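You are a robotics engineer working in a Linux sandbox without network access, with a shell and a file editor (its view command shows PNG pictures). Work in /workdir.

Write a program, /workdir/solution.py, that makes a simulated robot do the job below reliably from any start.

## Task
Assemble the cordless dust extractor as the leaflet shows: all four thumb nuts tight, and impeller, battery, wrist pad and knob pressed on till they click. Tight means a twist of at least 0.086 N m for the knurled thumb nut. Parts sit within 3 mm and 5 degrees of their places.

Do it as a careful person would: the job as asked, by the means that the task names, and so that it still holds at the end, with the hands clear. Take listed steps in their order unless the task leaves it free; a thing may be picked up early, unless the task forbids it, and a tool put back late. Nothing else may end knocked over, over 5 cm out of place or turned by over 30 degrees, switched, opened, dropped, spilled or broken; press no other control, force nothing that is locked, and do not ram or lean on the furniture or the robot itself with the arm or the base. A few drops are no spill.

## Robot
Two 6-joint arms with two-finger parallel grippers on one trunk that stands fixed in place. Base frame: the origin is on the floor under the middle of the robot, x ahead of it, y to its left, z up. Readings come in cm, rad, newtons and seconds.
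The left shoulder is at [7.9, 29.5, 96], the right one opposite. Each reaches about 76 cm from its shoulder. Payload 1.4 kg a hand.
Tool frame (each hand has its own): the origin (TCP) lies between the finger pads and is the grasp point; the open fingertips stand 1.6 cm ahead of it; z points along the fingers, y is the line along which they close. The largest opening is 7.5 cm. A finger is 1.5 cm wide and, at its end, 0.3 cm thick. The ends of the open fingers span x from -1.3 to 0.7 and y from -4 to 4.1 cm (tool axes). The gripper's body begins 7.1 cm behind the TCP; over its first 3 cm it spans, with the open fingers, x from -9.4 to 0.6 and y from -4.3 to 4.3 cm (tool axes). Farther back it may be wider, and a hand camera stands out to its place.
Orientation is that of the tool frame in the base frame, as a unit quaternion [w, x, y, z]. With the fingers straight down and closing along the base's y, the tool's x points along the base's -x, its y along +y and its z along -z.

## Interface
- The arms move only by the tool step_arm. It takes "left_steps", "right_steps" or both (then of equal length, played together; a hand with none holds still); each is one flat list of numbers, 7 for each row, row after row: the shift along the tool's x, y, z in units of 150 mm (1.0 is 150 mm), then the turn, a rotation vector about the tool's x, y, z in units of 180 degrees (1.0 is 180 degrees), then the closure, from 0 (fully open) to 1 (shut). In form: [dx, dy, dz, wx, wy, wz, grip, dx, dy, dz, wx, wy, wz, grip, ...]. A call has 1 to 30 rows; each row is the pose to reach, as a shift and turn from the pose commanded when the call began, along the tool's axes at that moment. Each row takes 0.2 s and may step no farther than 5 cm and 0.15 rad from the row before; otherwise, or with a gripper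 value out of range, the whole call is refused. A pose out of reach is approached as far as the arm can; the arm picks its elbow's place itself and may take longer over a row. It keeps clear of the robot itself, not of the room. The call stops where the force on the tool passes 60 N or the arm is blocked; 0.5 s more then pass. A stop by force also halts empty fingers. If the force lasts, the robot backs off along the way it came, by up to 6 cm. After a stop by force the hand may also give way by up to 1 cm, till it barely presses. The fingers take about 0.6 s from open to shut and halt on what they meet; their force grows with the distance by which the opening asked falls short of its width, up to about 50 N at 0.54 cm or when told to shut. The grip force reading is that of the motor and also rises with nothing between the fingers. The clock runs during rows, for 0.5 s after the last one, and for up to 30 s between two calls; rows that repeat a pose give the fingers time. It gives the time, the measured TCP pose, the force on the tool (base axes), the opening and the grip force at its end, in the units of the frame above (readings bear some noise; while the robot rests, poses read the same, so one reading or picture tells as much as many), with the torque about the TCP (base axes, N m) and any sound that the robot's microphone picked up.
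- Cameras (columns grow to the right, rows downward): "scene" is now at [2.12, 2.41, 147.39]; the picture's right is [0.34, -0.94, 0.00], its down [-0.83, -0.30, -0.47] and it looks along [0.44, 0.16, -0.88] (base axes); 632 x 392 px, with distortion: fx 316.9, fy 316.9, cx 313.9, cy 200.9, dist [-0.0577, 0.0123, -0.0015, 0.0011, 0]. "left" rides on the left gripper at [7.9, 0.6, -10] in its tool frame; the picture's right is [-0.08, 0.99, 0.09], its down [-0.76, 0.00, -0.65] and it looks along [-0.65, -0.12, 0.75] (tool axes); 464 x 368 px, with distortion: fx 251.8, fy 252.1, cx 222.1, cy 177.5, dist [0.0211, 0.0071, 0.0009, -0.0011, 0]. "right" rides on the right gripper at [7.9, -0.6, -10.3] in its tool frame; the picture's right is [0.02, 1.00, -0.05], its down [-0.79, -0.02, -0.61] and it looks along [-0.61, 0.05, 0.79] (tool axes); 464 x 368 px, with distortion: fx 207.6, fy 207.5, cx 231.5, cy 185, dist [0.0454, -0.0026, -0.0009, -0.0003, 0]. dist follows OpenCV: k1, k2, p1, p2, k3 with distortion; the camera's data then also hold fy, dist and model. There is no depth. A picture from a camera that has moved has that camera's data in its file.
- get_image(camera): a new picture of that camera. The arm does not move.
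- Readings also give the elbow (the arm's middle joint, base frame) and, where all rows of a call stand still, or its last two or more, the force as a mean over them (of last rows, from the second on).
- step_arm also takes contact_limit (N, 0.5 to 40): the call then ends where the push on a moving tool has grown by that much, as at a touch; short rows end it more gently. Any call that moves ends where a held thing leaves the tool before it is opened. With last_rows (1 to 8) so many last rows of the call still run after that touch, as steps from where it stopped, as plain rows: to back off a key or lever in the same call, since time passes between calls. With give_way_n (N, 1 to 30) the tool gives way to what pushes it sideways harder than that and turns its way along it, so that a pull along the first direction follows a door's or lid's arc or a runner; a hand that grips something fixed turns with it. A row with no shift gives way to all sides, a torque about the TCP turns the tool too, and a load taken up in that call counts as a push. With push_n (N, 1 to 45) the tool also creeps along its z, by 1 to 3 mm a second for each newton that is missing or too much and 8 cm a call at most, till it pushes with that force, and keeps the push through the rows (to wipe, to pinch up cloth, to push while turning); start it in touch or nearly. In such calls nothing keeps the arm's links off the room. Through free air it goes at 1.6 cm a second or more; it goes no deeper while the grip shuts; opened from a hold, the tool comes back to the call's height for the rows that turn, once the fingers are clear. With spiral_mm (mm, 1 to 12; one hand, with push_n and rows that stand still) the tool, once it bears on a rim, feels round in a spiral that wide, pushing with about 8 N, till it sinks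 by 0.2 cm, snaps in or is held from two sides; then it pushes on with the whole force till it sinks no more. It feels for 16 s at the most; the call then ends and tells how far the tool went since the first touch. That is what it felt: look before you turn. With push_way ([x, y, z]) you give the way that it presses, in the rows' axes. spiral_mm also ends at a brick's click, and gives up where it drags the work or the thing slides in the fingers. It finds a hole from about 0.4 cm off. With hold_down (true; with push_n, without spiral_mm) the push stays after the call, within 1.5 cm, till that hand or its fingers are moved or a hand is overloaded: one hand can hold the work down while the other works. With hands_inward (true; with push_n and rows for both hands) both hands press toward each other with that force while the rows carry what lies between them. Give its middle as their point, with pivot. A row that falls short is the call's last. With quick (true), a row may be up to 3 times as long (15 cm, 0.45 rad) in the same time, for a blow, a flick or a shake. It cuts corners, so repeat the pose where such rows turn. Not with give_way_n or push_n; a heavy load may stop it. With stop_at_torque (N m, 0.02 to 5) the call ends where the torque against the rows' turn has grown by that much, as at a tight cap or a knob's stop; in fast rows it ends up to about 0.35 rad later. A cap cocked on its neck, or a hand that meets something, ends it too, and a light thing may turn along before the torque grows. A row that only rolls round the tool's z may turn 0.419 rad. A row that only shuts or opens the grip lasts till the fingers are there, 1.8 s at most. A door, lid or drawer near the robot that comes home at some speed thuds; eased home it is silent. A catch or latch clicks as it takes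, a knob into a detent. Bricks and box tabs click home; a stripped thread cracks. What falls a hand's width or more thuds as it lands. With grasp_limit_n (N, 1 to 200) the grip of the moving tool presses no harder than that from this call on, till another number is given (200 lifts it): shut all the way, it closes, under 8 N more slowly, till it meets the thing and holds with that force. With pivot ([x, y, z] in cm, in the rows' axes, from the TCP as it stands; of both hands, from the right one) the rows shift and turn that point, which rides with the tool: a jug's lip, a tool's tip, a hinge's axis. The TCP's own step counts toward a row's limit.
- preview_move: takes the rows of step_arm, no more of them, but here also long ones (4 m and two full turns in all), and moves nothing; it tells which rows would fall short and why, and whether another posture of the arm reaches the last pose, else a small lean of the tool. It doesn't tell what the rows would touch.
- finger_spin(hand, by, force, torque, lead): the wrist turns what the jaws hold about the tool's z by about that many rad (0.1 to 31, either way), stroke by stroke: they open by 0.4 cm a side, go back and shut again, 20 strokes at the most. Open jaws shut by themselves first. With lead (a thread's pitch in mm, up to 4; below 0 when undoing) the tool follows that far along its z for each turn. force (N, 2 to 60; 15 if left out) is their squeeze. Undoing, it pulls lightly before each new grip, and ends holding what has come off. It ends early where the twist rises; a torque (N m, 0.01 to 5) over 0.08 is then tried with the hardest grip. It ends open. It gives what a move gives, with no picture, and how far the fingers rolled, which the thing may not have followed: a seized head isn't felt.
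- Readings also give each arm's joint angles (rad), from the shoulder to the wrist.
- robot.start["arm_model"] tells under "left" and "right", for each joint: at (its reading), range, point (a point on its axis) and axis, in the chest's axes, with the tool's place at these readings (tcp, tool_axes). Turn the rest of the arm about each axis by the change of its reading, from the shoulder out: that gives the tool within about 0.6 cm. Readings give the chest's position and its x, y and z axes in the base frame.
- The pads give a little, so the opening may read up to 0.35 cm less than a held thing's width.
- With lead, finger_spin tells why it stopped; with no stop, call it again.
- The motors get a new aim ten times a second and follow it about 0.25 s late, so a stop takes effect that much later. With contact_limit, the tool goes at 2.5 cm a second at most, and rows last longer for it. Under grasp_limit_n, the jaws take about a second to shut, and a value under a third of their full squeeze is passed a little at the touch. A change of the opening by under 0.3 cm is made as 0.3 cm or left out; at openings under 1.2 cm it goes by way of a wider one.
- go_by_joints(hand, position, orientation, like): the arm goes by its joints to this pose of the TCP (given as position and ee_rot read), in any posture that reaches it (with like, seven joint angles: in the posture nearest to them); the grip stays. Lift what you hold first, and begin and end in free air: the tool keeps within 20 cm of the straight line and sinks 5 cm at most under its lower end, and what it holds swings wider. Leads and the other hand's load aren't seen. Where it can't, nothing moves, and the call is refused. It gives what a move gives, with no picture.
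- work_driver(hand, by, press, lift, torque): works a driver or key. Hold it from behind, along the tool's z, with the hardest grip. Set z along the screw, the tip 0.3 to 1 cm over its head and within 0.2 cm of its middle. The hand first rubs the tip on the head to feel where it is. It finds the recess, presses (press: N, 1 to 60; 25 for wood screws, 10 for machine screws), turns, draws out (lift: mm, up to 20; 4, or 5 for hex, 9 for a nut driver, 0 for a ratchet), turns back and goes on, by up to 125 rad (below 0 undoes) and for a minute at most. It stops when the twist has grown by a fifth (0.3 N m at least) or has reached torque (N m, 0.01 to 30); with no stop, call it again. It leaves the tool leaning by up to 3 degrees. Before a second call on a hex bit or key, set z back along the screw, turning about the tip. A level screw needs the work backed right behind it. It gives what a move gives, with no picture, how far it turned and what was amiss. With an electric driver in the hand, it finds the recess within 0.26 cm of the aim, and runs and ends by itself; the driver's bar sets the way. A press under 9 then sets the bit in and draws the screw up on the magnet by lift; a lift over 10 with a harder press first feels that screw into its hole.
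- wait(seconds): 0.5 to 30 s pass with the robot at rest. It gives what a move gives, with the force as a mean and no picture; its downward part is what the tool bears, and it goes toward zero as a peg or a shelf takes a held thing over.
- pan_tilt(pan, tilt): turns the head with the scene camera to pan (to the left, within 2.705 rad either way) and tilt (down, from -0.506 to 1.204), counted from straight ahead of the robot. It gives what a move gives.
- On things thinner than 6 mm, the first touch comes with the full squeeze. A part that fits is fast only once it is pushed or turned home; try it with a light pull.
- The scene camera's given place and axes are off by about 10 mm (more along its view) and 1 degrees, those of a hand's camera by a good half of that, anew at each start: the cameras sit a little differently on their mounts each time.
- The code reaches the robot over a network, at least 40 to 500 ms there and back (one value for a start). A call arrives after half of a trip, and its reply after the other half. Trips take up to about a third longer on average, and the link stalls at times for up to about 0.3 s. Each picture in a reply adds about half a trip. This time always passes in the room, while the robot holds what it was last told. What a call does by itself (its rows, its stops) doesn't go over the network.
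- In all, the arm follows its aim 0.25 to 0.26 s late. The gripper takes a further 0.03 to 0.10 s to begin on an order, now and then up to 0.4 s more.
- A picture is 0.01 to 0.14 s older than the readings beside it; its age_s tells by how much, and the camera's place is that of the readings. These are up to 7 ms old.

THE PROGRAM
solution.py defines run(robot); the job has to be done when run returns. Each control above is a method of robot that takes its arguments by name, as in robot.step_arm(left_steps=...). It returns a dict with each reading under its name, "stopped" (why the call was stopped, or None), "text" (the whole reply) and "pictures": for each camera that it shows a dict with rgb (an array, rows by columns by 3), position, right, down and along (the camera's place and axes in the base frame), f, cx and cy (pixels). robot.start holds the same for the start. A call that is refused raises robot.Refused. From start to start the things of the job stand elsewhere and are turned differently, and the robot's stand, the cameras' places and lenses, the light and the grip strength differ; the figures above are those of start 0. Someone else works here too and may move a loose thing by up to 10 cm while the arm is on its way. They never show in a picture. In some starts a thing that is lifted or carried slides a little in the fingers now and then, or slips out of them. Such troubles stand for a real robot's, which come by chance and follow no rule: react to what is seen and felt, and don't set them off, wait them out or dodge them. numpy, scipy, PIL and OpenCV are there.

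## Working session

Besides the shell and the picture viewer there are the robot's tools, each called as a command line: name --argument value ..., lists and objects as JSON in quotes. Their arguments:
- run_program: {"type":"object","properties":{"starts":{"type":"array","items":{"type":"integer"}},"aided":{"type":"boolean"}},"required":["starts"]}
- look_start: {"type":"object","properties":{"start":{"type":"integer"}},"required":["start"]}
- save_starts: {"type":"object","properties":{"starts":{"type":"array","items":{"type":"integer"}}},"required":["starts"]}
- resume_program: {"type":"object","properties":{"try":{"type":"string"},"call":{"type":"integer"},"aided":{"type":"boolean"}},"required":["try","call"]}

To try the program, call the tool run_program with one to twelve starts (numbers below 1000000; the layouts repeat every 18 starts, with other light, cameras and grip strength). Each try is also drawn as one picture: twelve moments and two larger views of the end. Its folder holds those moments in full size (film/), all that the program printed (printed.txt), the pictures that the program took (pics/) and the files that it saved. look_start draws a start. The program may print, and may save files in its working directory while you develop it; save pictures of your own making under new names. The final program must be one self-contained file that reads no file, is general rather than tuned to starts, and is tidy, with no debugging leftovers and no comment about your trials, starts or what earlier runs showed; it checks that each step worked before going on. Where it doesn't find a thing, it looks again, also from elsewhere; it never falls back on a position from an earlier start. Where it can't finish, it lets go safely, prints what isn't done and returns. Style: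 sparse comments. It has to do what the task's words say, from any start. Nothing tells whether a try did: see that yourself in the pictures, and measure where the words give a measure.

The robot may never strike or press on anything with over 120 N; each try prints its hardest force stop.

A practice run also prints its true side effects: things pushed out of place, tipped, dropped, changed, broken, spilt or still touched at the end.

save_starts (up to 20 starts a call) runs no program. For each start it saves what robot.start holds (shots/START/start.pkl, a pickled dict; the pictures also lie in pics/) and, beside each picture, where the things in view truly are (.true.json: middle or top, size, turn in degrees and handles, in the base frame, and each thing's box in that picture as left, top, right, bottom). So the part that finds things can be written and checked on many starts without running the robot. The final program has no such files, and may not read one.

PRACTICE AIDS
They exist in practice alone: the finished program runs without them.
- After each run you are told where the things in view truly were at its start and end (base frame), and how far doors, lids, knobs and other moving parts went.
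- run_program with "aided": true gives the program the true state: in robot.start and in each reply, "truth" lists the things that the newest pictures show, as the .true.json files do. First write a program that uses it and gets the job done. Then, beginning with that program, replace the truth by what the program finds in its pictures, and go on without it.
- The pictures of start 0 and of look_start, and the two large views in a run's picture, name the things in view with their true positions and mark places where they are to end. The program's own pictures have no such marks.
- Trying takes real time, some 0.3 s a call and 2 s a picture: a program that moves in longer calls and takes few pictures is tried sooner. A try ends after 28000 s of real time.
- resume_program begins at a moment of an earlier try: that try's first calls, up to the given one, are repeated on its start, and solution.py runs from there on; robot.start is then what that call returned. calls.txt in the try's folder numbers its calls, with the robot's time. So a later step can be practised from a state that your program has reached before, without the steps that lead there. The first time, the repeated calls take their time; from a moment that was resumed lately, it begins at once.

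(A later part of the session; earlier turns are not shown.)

```bash
cd /workdir; cat src/h_hands.py
```

```text
# ---------------------------------------------------------------- picking up, moving and setting down

HANDY = np.array([34, 0])
PLAIN_SIGHT = 100
FIRM = CHASSIS, PAD, KNOB, HOOD


def too_far(chassis):
    return max(apply(chassis, (*BAY, 0))[0] - 46, apply(chassis, (*FAN, 0))[0] - 45, 0)


def burden(chassis):
    return too_far(chassis) + 25 * wrap(yaw_of(chassis) - np.pi / 2, np.pi) ** 2


def remoteness(T):
    return max(min(norm((T[:3, 3] - shoulder(side))[:2]) for side in (1, -1)) - 60, 0)


class Hands(Eyes):
    def move_chassis(self, T):
        for thing in self.things:
            if thing.seat is not None:
                thing.T = T @ thing.seat

    def lose(self, thing, point):
        self.things.remove(thing)
        self.last_seen[thing.kind] = np.r_[point[:2], self.level + 0.6]

    def miss(self, thing):
        self.lose(thing, thing.middle)
        raise Trouble(f"the {thing.kind.name} is not where it was")

    def assembly(self, kinds):
        """The fitted things of these kinds, and their shape on the chassis."""
        group = [t for t in self.things if t.seat is not None and t.kind in kinds]
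        return group, [solid.moved(t.seat) for t in group for solid in t.kind.shape]

    def sight_base(self, view, kinds=FIRM, slack=0.5):
        """Finds where the chassis stands, by the fitted things of these kinds."""
        level = pose(rot_z(yaw_of(self.chassis.T)), (*self.chassis.T[:2, 3], self.level))
        group, shape = self.assembly(kinds)
        others, prior = self.in_the_way(view, self.chassis.middle, *group), spread(slack, 0.05, 0.12, 3 * slack)
        if len(outline(view, shape, self.chassis.T, others)[0]) < PLAIN_SIGHT and self.active.held:
            fit = Fit(view, shape, self.chassis.T, spread(0.1, 0.05, 0.12, 0.5), others, (4, 2, 2), level)
            say("  base hidden", view.n, fit.share, fit.count, showgap(gap(fit.T, level))); dev_fit(view, CHASSIS, fit)  #dev
            self.move_chassis(fit.T if fit.share > 0.5 else self.chassis.T)
            return
        fit = Fit(view, shape, self.chassis.T, prior, others, (6, 4, 2, 2), level)
        if fit.share < 0.75:
            guesses = [level @ spin(turn * DEG) for turn in (0, -5, 5)]
            other = refine(view, shape, search(view, shape, guesses, prior, others) or fit, prior, others, level)
            fit = other if merit(other) > 1.15 * merit(fit) else fit
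        say("  base", view.n, fit.share, fit.count, showgap(gap(fit.T, level))); dev_fit(view, CHASSIS, fit)  #dev
        if fit.share < (0.35 if norm(gap(fit.T, level)[:3]) < 0.4 else 0.55) or fit.count < 25:
            raise Trouble(f"the {kinds[0].name} is not where it was")
        self.move_chassis(fit.T)

    def peek(self, arm, T, kinds):
        """Where the load would hide the chassis from the tool pose T, sights it from beside that pose."""
        shape, boxes = self.assembly(kinds)[1], self.obstacles(arm)

        def shown(tool):
            q = arm.cal.joints(tool, 0.03)
            if q is None or tool is not T and self.clearance(arm, q, arm.width, boxes) < 1:
                return 0
            view = arm.foresee(q)
            return len(outline(view, shape, self.chassis.T, [view.fingers, (arm.held.kind.shape, tool @ arm.held.grip)])[0])

        if shown(T) < 1.5 * PLAIN_SIGHT:
            beside = max((T, *(shift(*aside) @ T for radius in (6, 10) for aside in ring(radius, 1, n=8))), key=shown)
            say("PEEK", shown(T), shown(beside))  #dev
            self.travel(arm, beside)
            view = self.look(arm)
            self.sight_held(view, arm.held)
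            self.sight_base(view, kinds)

    def sight_small(self, view, thing):
        kind, prior = thing.kind, spread(1, 0.03, 0.1, 5 if thing.lying else 0.1)

        def fit_near(T):
            return search(view, kind.shape, [T], prior, self.in_the_way(view, thing.middle, thing), 18, 2, (5, 3, 2))

        fit = fit_near(thing.T)
        say("  loose", view.n, kind.name, fit and (round(float(fit.share), 2), int(fit.count), showgap(gap(fit.T, thing.T)))); dev_fit(view, kind, fit)  #dev
        screened = box_distances(packed([(self.shelf.T, SHELF.size)]), np.linspace(thing.middle, view.T[:3, 3], 30)).min() < 1
        if screened and not (fit and fit.share > 0.7 and fit.count > 40):
            return
        over = kind is NUT and not thing.lying and fit_near(thing.T @ pose(FINGERS_DOWN, kind.size[2] * UP))
        if over: say("    over", over.share, merit(over) / merit(fit))  #dev
        if fit and over and over.share > 0.6 and merit(over) > (0.97 if tilt_of(over.T) > 1 else 1.1) * merit(fit):
            thing.T = over.T
            raise Trouble("the thumb nut lies the other way up")
        if not fit or fit.share < (0.42 if thing.lying else 0.5):
            self.miss(thing)
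        T = min(perched(kind, fit.T, fit.eye, packed(self.boxes(thing)), 0.2), default=fit.T,
                key=lambda at: off_line(at[:3, 3], thing.eye, thing.T[:3, 3]) + 0.2 * abs(at[2, 3] - thing.T[2, 3]))
        # A grazing view tells little about how far off the part is.
        ray, back = T[:3, 3] - fit.eye, gap(thing.T, T)[:3]
        weighted = ray * [1, 1, 10]
        thing.T = shift(*ray * (weighted @ back) / (weighted @ ray)) @ T if abs(back[2]) < 0.45 else T

    def sight_large(self, view, thing):
        kind, others, prior = thing.kind, self.in_the_way(view, thing.middle, thing), spread(1, 0.4, 4, 6)
        fit = search(view, kind.shape, [thing.T], prior, others, 18, 2, (5, 3, 2))
        if fit and fit.share < 0.7:
            guesses = [thing.T @ spin(turn * DEG) for turn in range(-14, 15, 7)]
            fit = max(fit, search(view, kind.shape, guesses, prior, others, 45, 5) or fit, key=merit)
        fit = fit and refine(view, kind.shape, fit, prior, others)
        say("  loose", view.n, kind.name, fit and (round(float(fit.share), 2), int(fit.count), showgap(gap(fit.T, thing.T)))); dev_fit(view, kind, fit)  #dev
        if not fit or fit.share < 0.55:
            self.miss(thing)
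        doubt, rest = min(((gap(T, fit.T) @ spread(9, 0.25, 1.3, 90) @ gap(T, fit.T), T)
                           for T in resting(kind, fit.T, fit.eye, self.board.T, 0.5)), key=lambda pair: pair[0])
        thing.T = Fit(view, kind.shape, rest, spread(1, 0.02, 0.3, 5), others, (4, 2, 2)).T if doubt < 9 else fit.T
        say("    rest", doubt, showgap(gap(thing.T, rest)))  #dev

    def sight_held(self, view, thing):
        """Finds how the thing sits in the fingers."""
        kind, T, others = thing.kind, view.tool @ thing.grip, [view.fingers]
        prior = spread(0.5, 0.01, 0.2, 0.1) if kind.small else spread(0.5, 0.04, 1, 2)
        fit = Fit(view, kind.shape, T, prior, others, (6, 4, 2, 2))
        if fit.share < (0.7 if kind.small else 0.85):
            prior = spread(0.5, 0.05, 6, 0.1) if kind.small else spread(0.5, 0.4, 5, 5)
            guesses = [view.tool @ nudge(thing.grip, np.r_[0, 0, 0, 0, turn * DEG, 0]) for turn in (0, -8, 8)]
            other = max(fit, search(view, kind.shape, guesses, prior, others, 20) or fit, key=merit)
            other = other if kind.small else refine(view, kind.shape, other, prior, others, T)
            fit = other if other.share > fit.share + (0.15 if kind.small else 0.05) else fit
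        say("  held", view.n, kind.name, fit.share, fit.count, showgap(gap(inv(view.tool) @ fit.T, thing.grip))); dev_fit(view, kind, fit)  #dev
        if fit.share < (0.28 if norm(gap(fit.T, T)[:3]) < 0.15 else 0.45):
            raise Trouble(f"the {kind.name} has shifted in the fingers")
        thing.T, thing.grip = fit.T, inv(view.tool) @ fit.T

    def line_up(self, arm, sight, point, tolerance):
        """Hovers so that a dip lands a tool point as at the pose that sight gives; gives that pose."""
        spare = 0.0
        for attempt in range(9):
            goal = sight()
            miss, height = arm.landing(goal, point)[0], arm.height(goal, point)
            askew = abs(miss[3:]).max() > (1.5 + 0.2 * attempt) * DEG
            say("  line_up", showgap(miss), "height", height, "elbow", arm.q[2])  #dev
            if (0.25 if arm.held else -0.2) < height < 1.4 and norm(miss[:2]) < tolerance * (1.3 + 0.25 * attempt) and not askew:
                return goal
            spare += 0.2 * (height < 0.25)
            if not 0.25 < height < 1.4 or norm(miss[:2]) > 0.6 or askew:
                arm.hover(goal, point, spare)
            arm.trim(goal, point, tolerance)
        raise Trouble("the hand does not come to rest over its aim")

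    def holds(self, thing, T, rise=None, ways=None, skip=None):
        """The least strain and its tool pose on a thing at T, by (arm, pitch, hold): to take it, or to put it there from rise."""
        kind, options = thing.kind, {}
        boxes = {arm: self.obstacles(arm, thing, skip) for arm in self.arms}
        if ways is None:
            ways = itertools.product(self.arms, PITCHES, [hold for hold in kind.holds if not hold.lift])
        for arm, pitch, hold in ways:
            least, outward = np.inf, (T[:3, 3] - shoulder(arm.side)) * [1, 1, 0] @ T[:3, :3]
            opening = hold.letting_go if rise else hold.opening
            for tool in sorted(kind.turns @ hold.pose(kind.floor, pitch), key=lambda tool: tool[:3, 0] @ outward):
                strain = self.strain(arm, T @ tool, opening, boxes[arm], rise or kind.headroom, limit=least)
                if strain < least:
                    slant = (pitch / DEG - 10) ** 2 / 1200 + bool(rise) * max(abs(pitch / DEG - 5) - 25, 0) / 3
                    least, options[arm, pitch, hold] = strain, (strain + hold.cost + slant, tool)
        return options

    def any_holds(self, thing, skip=None):
        return self.holds(thing, thing.T, None, itertools.product(self.arms, PITCHES, thing.kind.holds), skip)

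    @staticmethod
    def carry(takes, puts):
        """The easiest (strain, arm, hold, tool pose) that suits both ends of a carry."""
        return min(((takes[key][0] + puts[key][0], key[0], key[2], takes[key][1]) for key in takes if key in puts),
                   key=lambda plan: plan[0], default=(np.inf, None, None, None))

    def grasp(self, arm, thing, hold, tool, sight):
        """Shuts the fingers on a thing whose pose sight mends from a view; tool is their pose on it.
        Tells whether they got all the way down."""
        kind, thing.hold = thing.kind, hold
        say("PICK", kind.name, arm.hand, show(thing.T), "pitch", np.arccos(-(thing.T @ tool)[2, 2]) / DEG, hold.cost); DEV["tag"] = "pick " + kind.name  #dev
        self.travel(arm, above(thing.T @ tool, kind.headroom), hold.opening)
        # Beside the board the last bit goes straight down, as a dip's arc would meet the board's edge.
        ledge = self.level + 0.05 - apply(thing.T @ tool, finger_points(hold.opening))[:, 2].min()
        ledge, looks = ledge * (ledge > 0.3), itertools.count()

        def aim():
            before = thing.T
            sight(self.look(arm))
            if not kind.small and thing.seat is None:
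                thing.T = nudge(before, gap(thing.T, before) / max(next(looks), 1))
            q = arm.cal.joints(thing.T @ tool)
            if q is None or self.clearance(arm, q, hold.opening, self.obstacles(arm, thing), True) < -0.1:
                raise Trouble(f"the {kind.name} needs another hold")
            return shift(z=ledge) @ thing.T @ tool

        goal = self.line_up(arm, aim, TIPS, 0.05 + (0.04 if kind.small else 0.07) * hold.slack)
        if ledge:
            arm.dip(goal, TIPS)
            goal = shift(z=-ledge) @ goal
            arm.glide(shift(z=0.1) @ goal, pace=0.25)
            say("  ledge", ledge, showgap(gap(arm.tool, goal)))  #dev
        grounded = not kind.floor + hold.lift
        arm.dip(goal, TIPS, 3 * grounded)
        say("  dipped", showgap(gap(arm.tool, goal)))  #dev
        landed = arm.tool
        short = grounded * (landed[2, 3] - goal[2, 3])
        if short < 0.4:
            thing.T = slide_to(thing.T, thing.T[2, 3] + min(short, 0.2), (landed @ arm.cal.mount)[:3, 3])
        arm.grip(0, kind.squeeze)
        say("  gripped", arm.width, arm.reply[arm.hand + "_grasp_force"], showgap(gap(arm.tool, landed)))  #dev
        if not thing.fills(arm.width):
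            if kind in (DAMPER, NUT, KNOB):
                self.lose(thing, thing.middle)
            raise Trouble(f"the fingers missed the {kind.name}")
        thing.grip = inv(landed) @ thing.T
        thing.grip[1, 3] -= (thing.grip @ tool)[1, 3]
        return short < 0.4

    def pick(self, arm, thing, hold, tool):
        sight = self.sight_small if thing.kind.small else self.sight_large
        sound = self.grasp(arm, thing, hold, tool, lambda view: sight(view, thing))
        arm.held = thing
        arm.rise(thing.kind.headroom)
        return sound

    @staticmethod
    def release(arm, rise):
        thing = arm.held
        thing.T = arm.tool @ thing.grip
        arm.grip(thing.hold.letting_go)
        arm.held = thing.grip = None
        arm.rise(rise)

    def turned_to_suit(self, arm, T, rise):
        """Of the poses that are alike to T for the held thing, the turn that is easiest on the arm."""
        thing, boxes = arm.held, self.obstacles(arm)
        strains = [self.strain(arm, T @ turn @ inv(thing.grip), thing.hold.letting_go, boxes, rise, 0.4) for turn in thing.kind.turns]
        if min(strains) == np.inf:
            raise Trouble(f"the {thing.kind.name} cannot be put there as it is held")
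        return thing.kind.turns[np.argmin(strains)]

    def set_down(self, arm, goal):
        """Lands the tool at goal and lets go."""
        rise = arm.held.kind.headroom
        say("SET DOWN", arm.held.kind.name, show(goal @ arm.held.grip)); DEV["tag"] = "set down"  #dev
        self.travel(arm, shift(z=rise) @ goal)
        arm.glide(shift(z=0.8) @ goal, pace=1.0)
        arm.dip(goal, TIPS, 3)
        self.release(arm, rise)

    def spots(self, thing):
        """Free places on the board for a thing, from the robot's front outward."""
        kind = thing.kind
        radius = norm(np.subtract(kind.size[:2], kind.size[3])) + kind.size[3]
        points = apply(self.board.T, lattice((-12, 11, 24), (-36, 36, 73), (BOARD.size[2], BOARD.size[2], 1)))
        lane = shift(x=-too_far(self.chassis.T)) @ self.chassis.T, CHASSIS.size
        room = box_distances(packed([*self.boxes(thing)[2:], lane]), points + 0.2 * UP).min(0) - radius
        spots = []
        for point in sorted(points[room > (1.8 if kind.small else 0.8)], key=lambda p: norm(p[:2] - HANDY)):
            if len(spots) < 10 and all(norm(point - spot) > 5.5 for spot in spots):
                spots.append(point)
        return spots

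    def put_aside(self, arm):
        thing = arm.held
        for spot, yaw in itertools.product(sorted(self.spots(thing), key=lambda p: norm(p - thing.middle)), (0, 1, 2)):
            with contextlib.suppress(Trouble):
                T = pose(rot_z(yaw_of(thing.T) + yaw), spot)
                goal = T @ self.turned_to_suit(arm, T, thing.kind.headroom) @ inv(thing.grip)
                break
        else:
            raise Trouble(f"there is no free place for the {thing.kind.name}")
        self.set_down(arm, goal)

    def relay(self, thing, puts, limit=np.inf):
        """Moves a thing to a free place, if it can be to one from which it can be taken as one of puts asks.
        Does nothing, and gives False, unless the strain of that is under limit."""
        kind, takes, plans = thing.kind, self.any_holds(thing), []
        takes = dict(sorted(takes.items(), key=lambda item: item[1][0])[:12])
        for spot, yaw in itertools.product(self.spots(thing) if takes else (), np.arange(0, 360 / kind.fold, 30) * DEG):
            T = pose(rot_z(yaw), spot)
            strain, *plan = self.carry(takes, self.holds(thing, T, ways=takes))
            if strain < np.inf:
                otherwise = 80 + norm(spot[:2] - HANDY) if norm(spot - thing.middle) > 8 else np.inf
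                onward = min(self.carry(self.holds(thing, T, ways=puts), puts)[0], otherwise)
                plans += [(strain / 2 + onward, *plan, T)] * bool(onward < limit)
        if plans:
            _, arm, hold, tool, T = min(plans, key=lambda plan: plan[0])
            self.pick(arm, thing, hold, tool)
            self.set_down(arm, T @ self.turned_to_suit(arm, T, kind.headroom) @ inv(thing.grip))
        return bool(plans)

    def hindrances(self, thing):
        """The loose neighbours that keep the fingers from a thing."""
        near = [t for t in self.things if t is not thing and t.seat is None and norm(t.middle - thing.middle) < 18]
        return (t for t in near if self.any_holds(thing, t))

    def stand_up(self, thing):
        """Rights a small part: the fingers take it leaning one way and set it down leaning the other.
        One that lies too awkwardly for that is first moved out. False if neither can be done."""
        kind, tilt = thing.kind, tilt_of(thing.T)
        foot, top = foot_of(kind, thing.T), np.arctan2(thing.T[1, 2], thing.T[0, 2])
        yaws = np.arange(24) * np.pi / 12
        # Each way of facing the part, with how far its top is then tipped forward.
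        facings = [(yaw, s * np.pi) for yaw in yaws[::2] for s in (1, -1)] if tilt > 3 else [(top, tilt), (top + np.pi, -tilt)]
        facings += [(yaw, -lean) for yaw, lean in facings if kind is DAMPER]
        anyhow = [dataclasses.replace(hold, width=1.15 * hold.width, give=0.7) for hold in kind.holds if hold.lift]
        spots, boxes = [tuple(spot) for spot in self.spots(thing)], {arm: self.obstacles(arm, thing) for arm in self.arms}

        def at(hold, point, yaw, pitch):
            return pose(rot_z(yaw), point) @ hold.pose(0, pitch)

        @functools.cache
        def strain(arm, hold, *where):
            return self.strain(arm, at(hold, *where), hold.opening, boxes[arm], kind.headroom) + hold.cost

        def plans(holds, ways):
            for arm, hold, (facing, lean), before, after in itertools.product(self.arms, holds, ways, PITCHES, PITCHES):
                left, first = lean + before - after, strain(arm, hold, tuple(foot), facing, before)
                upright = abs(left) < 21 * DEG
                if first == np.inf or not upright and abs(abs(left) - np.pi / 2) > 21 * DEG:
                    continue
                for spot, yaw in itertools.product(spots, yaws[::2]):
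                    cost = first + strain(arm, hold, spot, yaw, after) + 6 * abs(wrap(left, np.pi / 2)) + abs(before) + abs(after)
                    if cost < np.inf and not upright:
                        cost += 20 + strain(arm, kind.holds[1], spot, yaw, -np.sign(left) * PITCHES[-1] * (holds is not anyhow))
                    if cost < np.inf:
                        yield cost, arm, hold, (foot, facing, before), (spot, yaw, after)

        found = list(plans(kind.holds[1:4:2], facings)) or list(plans(anyhow, [(yaw, np.pi / 2) for yaw in yaws]))
        if not found:
            return False
        cost, arm, hold, source, target = min(found, key=lambda plan: plan[0])
        say("STAND UP", cost, tilt / DEG, np.array([*source[1:], *target[1:]]) / DEG)  #dev
        self.pick(arm, thing, hold, inv(thing.T) @ at(hold, *source))
        self.set_down(arm, at(hold, *target))
        self.lose(thing, thing.middle)
        return True

    def pulls(self, body, handles, skip):
        """Each short, free pull of the chassis or of a loose part: how much it helps, the handle, and the way."""
        hx, hy, _, corner = body.kind.size
        sole = np.vstack([oblong(hx, hy, 0.5, corner=corner), lattice((-hx, hx, 20), (0.6 - hy, hy - 0.6, 25), (0.5, 0.5, 1)),
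                          lattice((0.6 - hx, hx - 0.6, 18), (-hy, hy, 2), (0.5, 0.5, 1))])
        load, ill = ([t for t in self.things if t.seat is not None], burden) if body is self.chassis else ([body], remoteness)
        boxes = packed(self.boxes(skip, *load)[2:])
        needed = np.minimum(box_distances(boxes, apply(body.T, sole)).min(1) - 0.15, np.where(boxes[1][:, 0] > 0.3, 2, 1.1))

        def overhang(T):
            return max(0.5, (abs(apply(inv(self.board.T) @ T, sole)[:, :2]) - BOARD.size[:2]).max())

        yield 0, None, None
        for handle, bearing in itertools.product(handles, np.arange(-45, 46, 15) * DEG):
            T, way = flat(body.T), rot_z(bearing) @ [-1, 0, 0]
            for length in range(1, 7):
                point = apply(T, (*handle.seat[:2, 3], 0))
                lever = point - T[:3, 3]
                T = shift(*point + way) @ spin(np.cross(lever, way)[2] / (hy * hy + lever @ lever)) @ shift(*-point) @ T
                if overhang(T) > overhang(body.T) or (box_distances(boxes, apply(T, sole)).min(1) < np.maximum(needed, 0.3)).any():
                    break
                yield ill(body.T) - ill(T) - 0.1 * length, handle, way * length

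    def best_pull(self, body, handles, skip=None):
        return max(self.pulls(body, handles, skip), key=lambda pull: pull[0])

    def rake(self, thing):
        """Draws a flat part nearer with the shut fingertips on top of it; False if that cannot help."""
        hx, hy, top, _ = thing.kind.boxes[0][1]
        seats = [shift(*at) for at in lattice((1.4 - hx, hx - 1.4, 4), (1.4 - hy, hy - 1.4, 4), (top, top, 1))]
        spots = sorted((Thing(SPOT, thing.T @ seat, seat=seat) for seat in seats), key=lambda spot: spot.T[0, 3])[:5]
        takes = {spot: self.holds(spot, spot.T) for spot in spots}
        gain, spot, way = self.best_pull(thing, filter(takes.get, spots))
        if gain < 1:
            return False
        strain, arm, hold, tool = self.carry(takes[spot], takes[spot])
        say("RAKE", round(strain), spot.seat[:2, 3], way[:2], hold.lean, round(remoteness(thing.T), 1)); DEV["tag"] = "rake"  #dev
        self.travel(arm, above(spot.T @ tool, SPOT.headroom), hold.opening)
        self.sight_large(self.look(arm), thing)
        goal = thing.T @ spot.seat @ tool
        arm.glide(shift(z=0.8) @ goal, pace=1.0)
        arm.dip(goal, TIPS, 4)
        say("  raking", showgap(gap(arm.tool, goal)), arm.q)  #dev
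        arm.follow(arm.line(shift(*way) @ arm.tool, 0.3), extra=arm.bearing(2 * unit(way) - 5 * UP, TIPS))
        say("  raked", showgap(gap(arm.tool, goal)), self.look(arm) and truth_of(thing.kind.name))  #dev
        arm.rise(SPOT.headroom)
        thing.T = shift(*way) @ thing.T
        self.take_stock()
        return True

    def drag(self, handle, way):
        """Pulls the chassis by a handle, bit by bit, as long as that helps; False if the handle cannot be got at."""
        def sight(view):
            self.sight_base(view, (*FIRM, FRAME), 1.5)
            handle.T = self.chassis.T @ handle.seat

        handle.T = self.chassis.T @ handle.seat
        takes, start = self.holds(handle, handle.T), self.chassis.T
        self.move_chassis(shift(*way) @ start)
        _, arm, hold, tool = self.carry(takes, self.holds(handle, self.chassis.T @ handle.seat, ways=takes))
        self.move_chassis(start)
        if arm is None:
            return False
        self.grasp(arm, handle, hold, tool, sight)
        first, handle.grip = arm.tool, None
        for _ in range(7):
            gain, _, way = self.best_pull(self.chassis, [handle])
            if gain < 0.7:
                break
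            before = arm.tool
            T = shift(*(gap(before, first)[:3] + unit(way) * min(norm(way), 2.5))[:2]) @ first
            if arm.cal.joints(T, 0.1) is None:
                break
            arm.follow(arm.line(T, 0.4), extra=arm.bearing(3 * unit(way), TIPS))
            self.move_chassis(shift(*gap(arm.tool, before)[:2]) @ self.chassis.T)
            sight(self.look(arm))
            say("DRAG", handle.seat[:2, 3], way, show(self.chassis.T), showgap(gap(arm.tool, T)))  #dev
        arm.relax()
        arm.grip(hold.opening)
        arm.rise(handle.kind.headroom)
        sight(self.look(arm))
        return True

    def draw_near(self):
        """Slides the chassis toward the robot, by a stud or the impeller's hub, as far as that helps and the way is free."""
        handles = self.assembly([IMPELLER])[0] or [Thing(STUD, None, seat=shift(*at)) for at in STUDS]
        for _ in range(4):
            gain, handle, way = self.best_pull(self.chassis, handles)
            if gain > 2.5:
                if not self.drag(handle, way):
                    return
                continue
            if handles[0].kind is STUD or too_far(self.chassis.T) <= 4.5:
                return
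            blocking = [t for t in self.things if t.seat is None and self.best_pull(self.chassis, handles, t)[0] > 3]
            if not blocking or not self.relay(blocking[0], {}):
                return
```

```bash
cd /workdir; cat src/i_job.py src/z_main.py
```

```text
# ---------------------------------------------------------------- the job

@dataclasses.dataclass
class Step:
    """A part comes down from rise above its seat, meets its guide at entry, and is in it once lower than inside.
    It is lined up by the fitted things of the kinds in base. plug is 1 for a square part that goes into
    its guide, and -1 for one that goes over it; a snug one is brought in over a corner from the start."""
    kind: Kind
    seat: np.ndarray
    rise: float
    entry: float
    inside: float
    base: tuple = FIRM
    clicks: bool = False
    plug: int = 0
    snug: bool = False


STEPS = [*(Step(DAMPER, shift(*at, PLATE), 5.5, 4.05, 3.6) for at in STUDS),
         Step(FRAME, shift(*FAN, 2.93), 4.5, 3.02, 2.55),
         Step(IMPELLER, shift(*FAN, 3.43), 3.5, 1.95, 1.4, (FRAME,), clicks=True),
         *(Step(NUT, shift(*STUDS[k], 5.8), 2.0, 0.23, 0.155, (*FIRM, FRAME)) for k in (0, 3, 1, 2)),
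         Step(BATTERY, shift(*BAY, DECK), 3.0, 1.1, 1.3, clicks=True, plug=1),
         Step(PAD, shift(*BAY, DECK), 3.6, 1.1, 0.6, clicks=True, plug=-1, snug=True),
         Step(KNOB, shift(*SHAFT, 1.6), 2.8, 1.0, 0.65, clicks=True),
         Step(HOOD, shift(*FAN, DECK), 6.5, 0.5, 0.2, (*FIRM, FRAME), plug=-1),
         Step(FILTER, shift(*FAN, 7.4), 4.2, 2.4, 1.9, plug=1),
         Step(GRILLE, shift(*FAN, 9.3), 2.5, 0.5, 0.15, plug=1, snug=True)]
PECKS = 0.1 * np.array([(0, 0), (0, 0), (1, 0), (-1, 0), (0, 1), (0, -1), (2, 0), (-2, 0)])
CORNERS = (-1, 1), (1, 1), (-1, -1), (1, -1)
EASY, RETRIES = 9, 10
NUT_TURNS, NUT_OPENING, TIGHT = 6.4, 3.2, 0.14


class Job(Hands):
    def get_ready(self):
        for arm in self.arms:
            arm.follow(arm.sweep(arm.q, arm.cal.joints(self.rest(arm.side))))
        for pan in (0, 0.25, -0.25):
            with contextlib.suppress(Trouble):
                view = self.take_bearings(pan)
                self.find([view], CHASSIS)
            if self.things:
                break
        else:
            raise Trouble("the chassis is not in sight")
        self.chassis = self.things[0]
        self.chassis.T, self.chassis.seat = slide_to(flat(self.chassis.T), self.level, view.T[:3, 3]), np.eye(4)
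        for kind in (IMPELLER, FRAME, PAD, HOOD, FILTER, GRILLE, BATTERY):
            self.find([view], kind)
        views = []
        for arm in self.arms[::-1]:
            views += self.calibrate(arm)
            self.arms[0].cal.x[:3] = arm.cal.x[:3]
            self.sight_shelf(view)
            DEV["tag"] = "survey"  #dev
            slants = [(0, -20, 0), (0, -35, 0), (0, 0, 0), (0, 15, 0), (60, -20, 0), (-60, -20, 0), (0, 30, 0), (0, 50, 0)]
            views += filter(None, (self.peer(arm, apply(self.board.T, [-10, y * arm.side, 1]), 24, slants, 1.6) for y in (4, 20, 36)))
        self.find_small(views, [DAMPER, NUT, KNOB])

    def take_stock(self):
        """Checks from the head that the large things are still where they were."""
        view = self.overview()
        whole = self.assembly((*FIRM, FRAME, IMPELLER))[1]
        for thing in [self.chassis] + [t for t in self.things if t.seat is None and t.grip is None and not t.kind.small]:
            kind = dataclasses.replace(CHASSIS, shape=whole) if thing is self.chassis else thing.kind
            known = self.things
            self.things = [t for t in known if t is not thing and (t.seat is None or thing is not self.chassis)]
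            fit = Fit(view, kind.shape, thing.T, spread(0.5, 0.05, 0.3, 3), self.in_the_way(view, thing.middle), (3, 2, 2))
            say("  stock", kind.name, fit.share, fit.count, showgap(gap(fit.T, thing.T)))  #dev
            if fit.share < 0.65:
                fit = self.find_large(view, kind, thing.T[:3, 3] + lattice((-6, 6, 2), (-6, 6, 2), (0, 0, 1)))
            self.things = known
            if fit and (norm(gap(fit.T, thing.T)[:2]) > 0.5 or abs(gap(fit.T, thing.T)[5]) > 3 * DEG):
                thing.T = fit.T
        self.move_chassis(pose(rot_z(yaw_of(self.chassis.T)), (*self.chassis.T[:2, 3], self.level)))

    def recover(self):
        """After trouble: gets the hand clear and empty, and looks at how things now lie."""
        arm = self.active
        if arm:
            self.spoiled.append(arm.bound_for)
            if arm.hemmed_in:
                arm.back_off()
            arm.relax()
            if arm.held and (self.clicked or not arm.held.fills(arm.width)):
                self.lose(arm.held, arm.tool[:3, 3])
                arm.held = None
            if not arm.held:
                arm.grip(min(max(arm.width + 0.8, arm.opening), 7.5))
            if arm.tool[2, 3] < self.level + 14:
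                arm.rise(5.5)
        self.take_stock()
        if arm and arm.held:
            self.put_aside(arm)

    def fetch(self, step):
        """Gives the arm once it holds the step's part as the seat needs it; None after a move that only prepares that."""
        kind = step.kind
        if self.missing(kind):
            self.seek(kind, self.last_seen.get(kind))
        if not self.loose(kind):
            raise Trouble(f"no {kind.name} is to be seen")
        if kind in (FILTER, GRILLE) and remoteness(self.loose(kind)[0].T) > 3 and self.rake(self.loose(kind)[0]):
            return None
        strays = [part for part in self.loose(kind) if (abs(apply(inv(self.chassis.T), part.middle)[:2]) < CHASSIS.size[:2]).all()]
        parts = sorted(strays or self.loose(kind), key=lambda part: (part.tries, part.kind.small and tilt_of(part.T) > 0.3))
        upright = [part for part in parts if not kind.small or tilt_of(part.T) < 0.3]
        puts = self.holds(parts[0], self.chassis.T @ step.seat, step.rise)
        if not puts:
            raise Trouble(f"the seat of the {kind.name} is out of reach")
        strain, arm, hold, tool, part = min(((*self.carry(self.holds(part, part.T, ways=puts), puts), part) for part in upright),
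                                            key=lambda plan: plan[0] + 3 * plan[4].tries, default=[np.inf] * 5)
        say("plan", strain, min(p[0] for p in puts.values()))  #dev
        part = parts[0] if strain == np.inf else part
        part.tries += 1
        if strain < np.inf:
            if strain < EASY or not self.relay(part, puts, strain - 4):
                if not self.pick(arm, part, hold, tool):
                    raise Trouble(f"the fingers hold only the top of the {kind.name}")
                return arm
        else:
            self.make_handy(part, puts, part in upright)
        part.tries -= 1
        return None

    def make_handy(self, part, puts, upright):
        """Rights a part, moves it out, or moves a neighbour away from it; with less room to spare if need be."""
        try:
            for self.daring in (0, 0.15, 0.3, 0.5):
                if self.relay(part, puts) if upright else self.stand_up(part):
                    return
                if upright and any(self.relay(thing, {}) for thing in self.hindrances(part)):
                    return
            raise Trouble(f"the {part.kind.name} cannot be got at")
        finally:
            self.daring = 0

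    def insert(self, arm, step):
        """Brings the held part into its guide and down; gives its seat, turned to suit."""
        part, gauged = arm.held, None
        seat = step.seat @ self.turned_to_suit(arm, self.chassis.T @ step.seat, step.rise)
        self.peek(arm, shift(z=step.rise) @ self.chassis.T @ seat @ inv(part.grip), step.base)
        self.travel(arm, shift(z=step.rise) @ self.chassis.T @ seat @ inv(part.grip))

        def sight(slant):
            view = self.look(arm)
            self.sight_held(view, part)
            self.sight_base(view, step.base)
            return shift(z=step.entry) @ self.chassis.T @ seat @ slant @ inv(part.grip)

        def depth():
            return arm.height(self.chassis.T @ seat @ inv(part.grip), part.grip[:3, 3])

        inward = apply(inv(self.chassis.T @ seat), shoulder(arm.side))[:2]
        corners = sorted(CORNERS, key=lambda corner: -inward @ corner)
        for attempt, offset in enumerate(PECKS):
            if part.kind is NUT and (attempt % 3 == 0 or norm(gap(part.grip, gauged)[:3]) > 0.1):
                gauged = self.gauge(arm, shift(z=step.entry) @ seat, sight)
                offset = 0 * offset
            turn = (attempt + step.snug) % 4
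            if step.plug and turn:
                self.slide_in(arm, step, seat, sight, np.multiply(corners[turn // 3], 0.33 if attempt else 0.26))
            else:
                aside = rot_z(yaw_of(inv(part.grip) @ pose(FINGERS_DOWN))) @ (*offset * (not step.plug), 0)
                self.peck(arm, step, functools.partial(sight, shift(*aside)))
            if part.kind is NUT:
                say("  blind", showgap(gap(inv(self.chassis.T) @ arm.tool @ part.grip, seat)))  #dev
                sight(shift())
            say("PECK", attempt, "height", depth(), showgap(gap(inv(self.chassis.T) @ arm.tool @ part.grip, seat)), dev_where(self, arm, seat))  #dev
            if depth() < step.inside + 0.04 * min(step.entry, 0.5) * attempt or self.clicked and step.clicks:
                if step.entry > 1.2:
                    arm.lower(self.chassis.T @ seat @ inv(part.grip), part.grip[:3, 3])
                if part.kind is not NUT or self.start_nut(arm, seat):
                    return seat
            arm.undip(1.7)
        raise Trouble(f"the {part.kind.name} does not go into its place")

    def peck(self, arm, step, sight):
        """Dips the held part onto the mouth of its guide, and a little farther."""
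        goal = self.line_up(arm, sight, arm.held.grip[:3, 3], 0.05)
        point = arm.held.grip[:3, 3]
        arm.dip(goal, point, 2)
        if step.entry < 1:
            arm.dip(shift(z=-min(step.entry + 0.05, 0.45)) @ goal, point, 3)
        else:
            arm.lower(shift(z=-1) @ goal, point)

    def gauge(self, arm, top, sight):
        """Rests a nut off centre on the top of its stud; the touch tells how far from the camera it is held. Gives its grip."""
        nut = arm.held
        goal = self.line_up(arm, functools.partial(sight, shift(*0.36 * nut.grip[1, :3])), nut.grip[:3, 3], 0.07)
        arm.dip(shift(z=-0.2) @ goal, nut.grip[:3, 3], 2)
        sight(shift())
        height = (self.chassis.T @ top)[2, 3]
        say("GAUGE", showgap(gap(inv(self.chassis.T) @ nut.T, top)), showgap(gap(inv(self.chassis.T) @ slide_to(nut.T, height, (arm.tool @ arm.cal.mount)[:3, 3]), top)), true_rel("nut", top), (inv(self.chassis.T) @ arm.tool)[:3, 0])  #dev
        if abs(nut.T[2, 3] - height) < 0.35:
            nut.grip = inv(arm.tool) @ slide_to(nut.T, height, (arm.tool @ arm.cal.mount)[:3, 3])
        arm.undip(0.7)
        return nut.grip

    def slide_in(self, arm, step, seat, sight, corner):
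        """Dips one corner of a square part beside its guide, slides it up against the guide, and levels the part."""
        part = arm.held
        aside = -step.plug * np.r_[corner, 0]
        tilt = pose(rot(0.2 * np.cross(UP, np.r_[np.sign(corner) / part.kind.size[:2], 0])))
        goal = self.line_up(arm, functools.partial(sight, shift(*aside + 0.2 * UP) @ tilt), part.grip[:3, 3], 0.06)
        point, push = part.grip[:3, 3], (self.chassis.T @ seat)[:3, :3] @ unit(-aside)
        arm.dip(shift(z=-0.2) @ goal, point, 2)
        for T, force in ((shift(*-0.1 * (np.sign(aside) + UP)) @ tilt, 3), (shift(z=-0.3), 2), (shift(z=-min(step.entry, 1)), 0)):
            say("  slide", showgap(gap(inv(self.chassis.T @ seat) @ arm.tool @ part.grip, shift(z=step.entry))), aside)  #dev
            tool = shift(z=step.entry) @ self.chassis.T @ seat @ T @ inv(part.grip)
            arm.follow(arm.line(tool, 0.25), extra=arm.bearing(force * push - (3 - force / 2) * UP, point))

    def press(self, arm, point, home):
        """Bears down ever harder, easing off in between, till something clicks or the tool point is far off the height home."""
        aim, push = arm.aim, arm.bearing(-UP, point)
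        with contextlib.suppress(Trouble):
            for force in (20, 33, 44, 54):
                ramp = [*range(0, force - 5, 5), force - 4, force - 2]
                arm.play([aim + newtons * push for newtons in (*ramp[1:], force, *ramp[::-1])])
                say("  press", force, apply(arm.tool, point)[2] - home, (self.look(arm), [true_rel(k, s.seat) for s in STEPS for k in [s.kind.name] if k in DEV["tag"]])[1] if DEV["truth"] and force > 40 else "")  #dev
                if self.clicked or not -0.6 < apply(arm.tool, point)[2] - home < (0.8 if force < 30 else 0.5):
                    break
        arm.relax()

    def press_with_tips(self, part):
        takes = self.holds(part, part.T)
        _, arm, _, tool = self.carry(takes, takes)
        if arm is None:
            raise Trouble(f"the {part.kind.name} cannot be got at")
        tool = shift(z=part.kind.size[2] - part.kind.floor) @ tool
        say("TIPS", arm.hand, np.arccos(-tool[2, 2]) / DEG)  #dev

        def sight():
            self.sight_base(self.look(arm))
            return shift(z=1) @ part.T @ tool

        self.travel(arm, shift(z=3) @ part.T @ tool, 0.7 if part.kind.small else 0.3)
        self.line_up(arm, sight, TIPS, 0.1)
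        arm.lower(part.T @ tool, TIPS)
        self.press(arm, TIPS, apply(part.T @ tool, TIPS)[2])
        arm.rise(3.5)
        if not self.clicked:
            raise Trouble(f"the {part.kind.name} did not click")

    def seen_in_seat(self, part, view):
        kind = part.kind
        prior = spread(0.5, 0.02, 0.3, 0.1) if kind.small else spread(0.5, 0.05, 2, 4)
        with contextlib.suppress(Trouble):
            self.sight_base(view)
        others = self.in_the_way(view, part.middle, part)
        fit = search(view, kind.shape, [part.T], prior, others, 10, 2, (4, 3, 2))
        if fit and not kind.small:
            fit = refine(view, kind.shape, fit, prior, others, part.T)
        say("CONFIRM", view.n, kind.name, fit and (round(float(fit.share), 2), int(fit.count), round(float(off_line(part.middle, fit.eye, Thing(kind, fit.T).middle)), 2), round(float(norm(gap(fit.T, part.T)[3:5]) / DEG), 1)), true_rel(kind.name, part.seat)); dev_fit(view, kind, fit)  #dev
        return bool(fit and fit.share > 0.55 and fit.count > 25 and norm(gap(fit.T, part.T)[3:5]) < 3 * DEG
                    and off_line(part.middle, fit.eye, Thing(kind, fit.T).middle) < 0.28)

    def sits(self, part, arm=None):
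        """Checks by eye that a part sits in its seat, first with the arm that let go of it; else counts it as loose or lost."""
        views = [self.look(arm)] if arm else []
        if views and self.seen_in_seat(part, views[0]):
            return True
        more = self.glance(part.middle)
        if any(self.seen_in_seat(part, view) for view in more):
            return True
        fit = None if part.kind.small else max(filter(None, (self.askew(part, view) for view in views + more)), key=merit, default=None)
        say("  askew", fit and (fit.share, fit.count, showgap(gap(fit.T, part.T))))  #dev
        if fit and fit.share > 0.7 and fit.count > 60:
            part.seat, part.T, part.eye = None, fit.T, fit.eye
        else:
            self.lose(part, part.middle)
        return False

    def askew(self, part, view):
        """The best fit of a large part that lies tilted or too high on its seat."""
        shape, prior, others = part.kind.shape, spread(1.5, 1, 10, 10), self.in_the_way(view, part.middle, part)
        guesses = [nudge(part.T, np.r_[0, 0, lift, x, y, 0]) for lift, x, y in lattice((0.5, 2.5, 3), (-0.2, 0.2, 3), (-0.2, 0.2, 3))]
        fit = search(view, shape, guesses, prior, others, 25, 6)
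        return fit and refine(view, shape, fit, prior, others)

    def fit(self, arm, step):
        part = arm.held
        DEV["tag"] = "put " + part.kind.name  #dev
        seat = self.insert(arm, step)
        if step.clicks and not self.clicked:
            arm.play([arm.aim] * 3, 0, grasp_limit_n=200.0)
            self.press(arm, part.grip[:3, 3], (self.chassis.T @ seat)[2, 3])
        self.release(arm, max(step.entry + 1, part.kind.headroom))
        part.seat, part.T = seat, self.chassis.T @ seat
        return part

    def place(self, step):
        """Gives the step's part once it is in its seat. One that was lost over its seat may be in it already."""
        part = next((t for t in self.things if t.kind is step.kind and t.seat is not None
                     and norm(gap(t.seat, step.seat)[:2]) < 1), None)
        if not part and norm((self.last_seen.get(step.kind, np.inf) - (self.chassis.T @ step.seat)[:3, 3])[:2]) < 7:
            if self.missing(step.kind):
                self.things.append(Thing(step.kind, self.chassis.T @ step.seat, seat=step.seat))
                part = self.things[-1] if self.sits(self.things[-1]) else None
        if not part:
            arm = next(filter(None, (self.fetch(step) for _ in range(5))), None)
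            if arm is None:
                raise Trouble(f"the {step.kind.name} cannot be brought to its place")
            part = self.fit(arm, step)
        if not self.sits(part, self.active):
            raise Trouble(f"the {step.kind.name} does not sit in its place")
        if step.clicks and not self.clicked:
            self.press_with_tips(part)
            return self.place(step)
        return part

    def start_nut(self, arm, seat):
        """Gives the nut its first turn, in the grip that brought it; tells whether it then stands a light pull."""
        nut, axis, boxes, path = arm.held, (self.chassis.T @ seat)[:3, 3], self.obstacles(arm), []
        for angle in np.arange(1, 17) * 0.12:
            T = shift(*axis) @ spin(-angle) @ shift(*-axis) @ arm.tool
            q = arm.cal.joints(T, 0.05)
            if q is None or arm.cal.joints(above(T, 3), 0.05) is None or self.clearance(arm, q, NUT_OPENING, boxes, True) < 0.2:
                break
            path.append(q)
        if path:
            arm.follow(path + path[-1:], extra=arm.bearing(-2 * UP, TIPS))
        nut.turned = 0.12 * len(path)
        say("  started", nut.turned, arm.twist, dev_where(self, arm, seat))  #dev
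        return nut.turned < 0.5 or self.stands_pull(arm, seat)

    def stands_pull(self, arm, seat):
        nut, down = arm.held, arm.tool
        arm.undip(0.7)
        view = self.look(arm)
        self.sight_held(view, nut)
        group, shape = self.assembly((*FIRM, FRAME))
        fit = search(view, shape, [self.chassis.T], spread(0.5, 0.3, 1.5, 1.5), self.in_the_way(view, nut.middle, *group), 16)
        say("PULL", view.n, showgap(gap(arm.tool, down)), fit.share, off_line(nut.T[:3, 3], fit.eye, (fit.T @ seat)[:3, 3]), true_rel("nut", seat), [t["tilt"] for t in truth_of("chassis")]); dev_fit(view, CHASSIS, fit)  #dev
        if fit and fit.share > 0.5 and off_line(nut.T[:3, 3], fit.eye, (fit.T @ seat)[:3, 3]) > 0.25:
            return False
        arm.dip(down, TIPS)
        return True

    def stroke_plan(self, nut):
        """The arm and pitch that can turn a nut through the widest angle, and the yaws where a stroke begins and ends."""
        axis, plans = nut.T[:3, 3], []
        for arm, pitch in itertools.product(self.arms, PITCHES):
            boxes, yaws = self.obstacles(arm, nut), heading(arm.side, axis) + np.linspace(1.8, -1.8, 37)
            strains = [self.strain(arm, grip_pose(axis, yaw, pitch), NUT_OPENING, boxes, 2) for yaw in yaws]
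            for first, last in itertools.combinations(range(len(yaws)), 2):
                if last - first <= 24:
                    cost = np.mean(strains[first:last + 1]) + abs(pitch - 0.2) * 3 + 40 * max(pitch - 0.4, 0) + (arm is not self.active)
                    plans.append((cost + 120 / (last - first), arm, pitch, yaws[first], yaws[last]))
        cost, *plan = min(plans, key=lambda plan: plan[0])
        if cost == np.inf:
            raise Trouble("a thumb nut cannot be got at")
        return plan

    def tighten(self, nut):
        """Runs a nut down with a grip light enough to slip, then twists it with a firm one till it is tight."""
        arm, pitch, begin, end = self.stroke_plan(nut)
        nut.hold = NUT.holds[0]
        say("TIGHTEN", arm.hand, pitch / DEG, begin - end); DEV["tag"] = "tighten"  #dev

        def at(yaw):
            return grip_pose(nut.T[:3, 3], yaw, pitch)

        def swing(a, b, push=0.0, pace=0.125):
            n = int(abs(b - a) / pace) + 1
            path = [arm.cal.joints(at(a + (b - a) * k / n)) for k in (*range(1, n), n - 0.4, n - 0.1, n)]
            if any(q is None for q in path):
                raise Trouble("the nut has moved out of reach")
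            arm.follow(path, extra=arm.bearing(-push * UP, TIPS))

        def sight():
            self.sight_base(self.look(arm), (*FIRM, FRAME))
            return at(begin)

        def pinch(squeeze):
            arm.grip(0, squeeze)
            if not nut.fills(arm.width):
                raise Trouble("the fingers missed a thumb nut")

        def twist():
            """The twist read along a few short, firm strokes."""
            yaw, readings = begin, []
            pinch(40)
            while yaw > max(end + 0.1, begin - 0.7) and sum(r > nut.drag + TIGHT for r in readings) < 2:
                swing(yaw, yaw - 0.15, 8, 0.05)
                yaw -= 0.15
                readings.append(arm.twist)
                if arm.twist > nut.drag + 1.6 * TIGHT:
                    readings.append(arm.twist)
            arm.grip(NUT_OPENING)
            swing(yaw, begin)
            nut.turned += begin - yaw
            sight()
            say("  TWIST", nut.turned / 2 / np.pi, readings, true_rel("nut", nut.seat))  #dev
            return readings

        self.travel(arm, shift(z=2) @ at(begin), NUT_OPENING)
        arm.glide(sight(), pace=1.0)
        if nut.turned < 3:
            nut.drag = np.clip(np.median(twist()), 0.03, 0.15)
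        due = NUT_TURNS * 2 * np.pi
        for count in itertools.count(1):
            if nut.turned > due:
                if sum(r > nut.drag + TIGHT for r in twist()) >= 2:
                    nut.seat, nut.T = nut.seat @ shift(z=-0.4), nut.T @ shift(z=-0.4)
                    arm.rise(2.5)
                    return
                due = nut.turned + 2
            if nut.turned > 2 * NUT_TURNS * 2 * np.pi:
                nut.turned /= 2
                raise Trouble("a thumb nut does not come tight")
            pinch(12)
            swing(begin, end, 2)
            nut.turned += begin - end
            say("  stroke", nut.turned / 2 / np.pi, arm.twist, arm.width, showgap(gap(arm.tool, at(end))))  #dev
            if not nut.fills(arm.width):
                raise Trouble("the fingers slipped off a thumb nut")
            arm.grip(NUT_OPENING)
            swing(end, begin)
            if count % 3 == 0 or nut.turned > due - 5:
                sight()

    def persist(self, action, *args):
        """Tries an action again after each trouble, up to a limit."""
        for attempt in itertools.count():
            try:
                if attempt:
                    self.recover()
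                return action(*args)
            except (Trouble, self.robot.Refused):
                say("TROUBLE", sys.exc_info()[1])  #dev
                if attempt >= DEV.get("patience", 9): raise  #dev
                if attempt == RETRIES:
                    raise

    def do(self, step):
        self.sounds.clear()
        self.spoiled.clear()
        if step.kind in (DAMPER, FRAME, NUT, BATTERY):
            self.persist(self.draw_near)
        if step.kind is FRAME:
            for damper in STEPS[:4]:
                self.persist(self.place, damper)
        part = self.persist(self.place, step)
        if step.kind is NUT and DEV.get("loose nuts"): return  #dev
        if step.kind is NUT:
            self.persist(self.tighten, part)

def run(robot):
    job, left = Job(robot), list(STEPS)
    try:
        job.get_ready()
        while left:
            job.do(left[0])
            left.pop(0)
    except (Trouble, robot.Refused) as trouble:
        print(f"Stopped: {trouble}. Not done: {', '.join(step.kind.name for step in left)}.")
        with contextlib.suppress(Trouble, robot.Refused):
            job.recover()
    with contextlib.suppress(Trouble, robot.Refused):
        job.park()
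```

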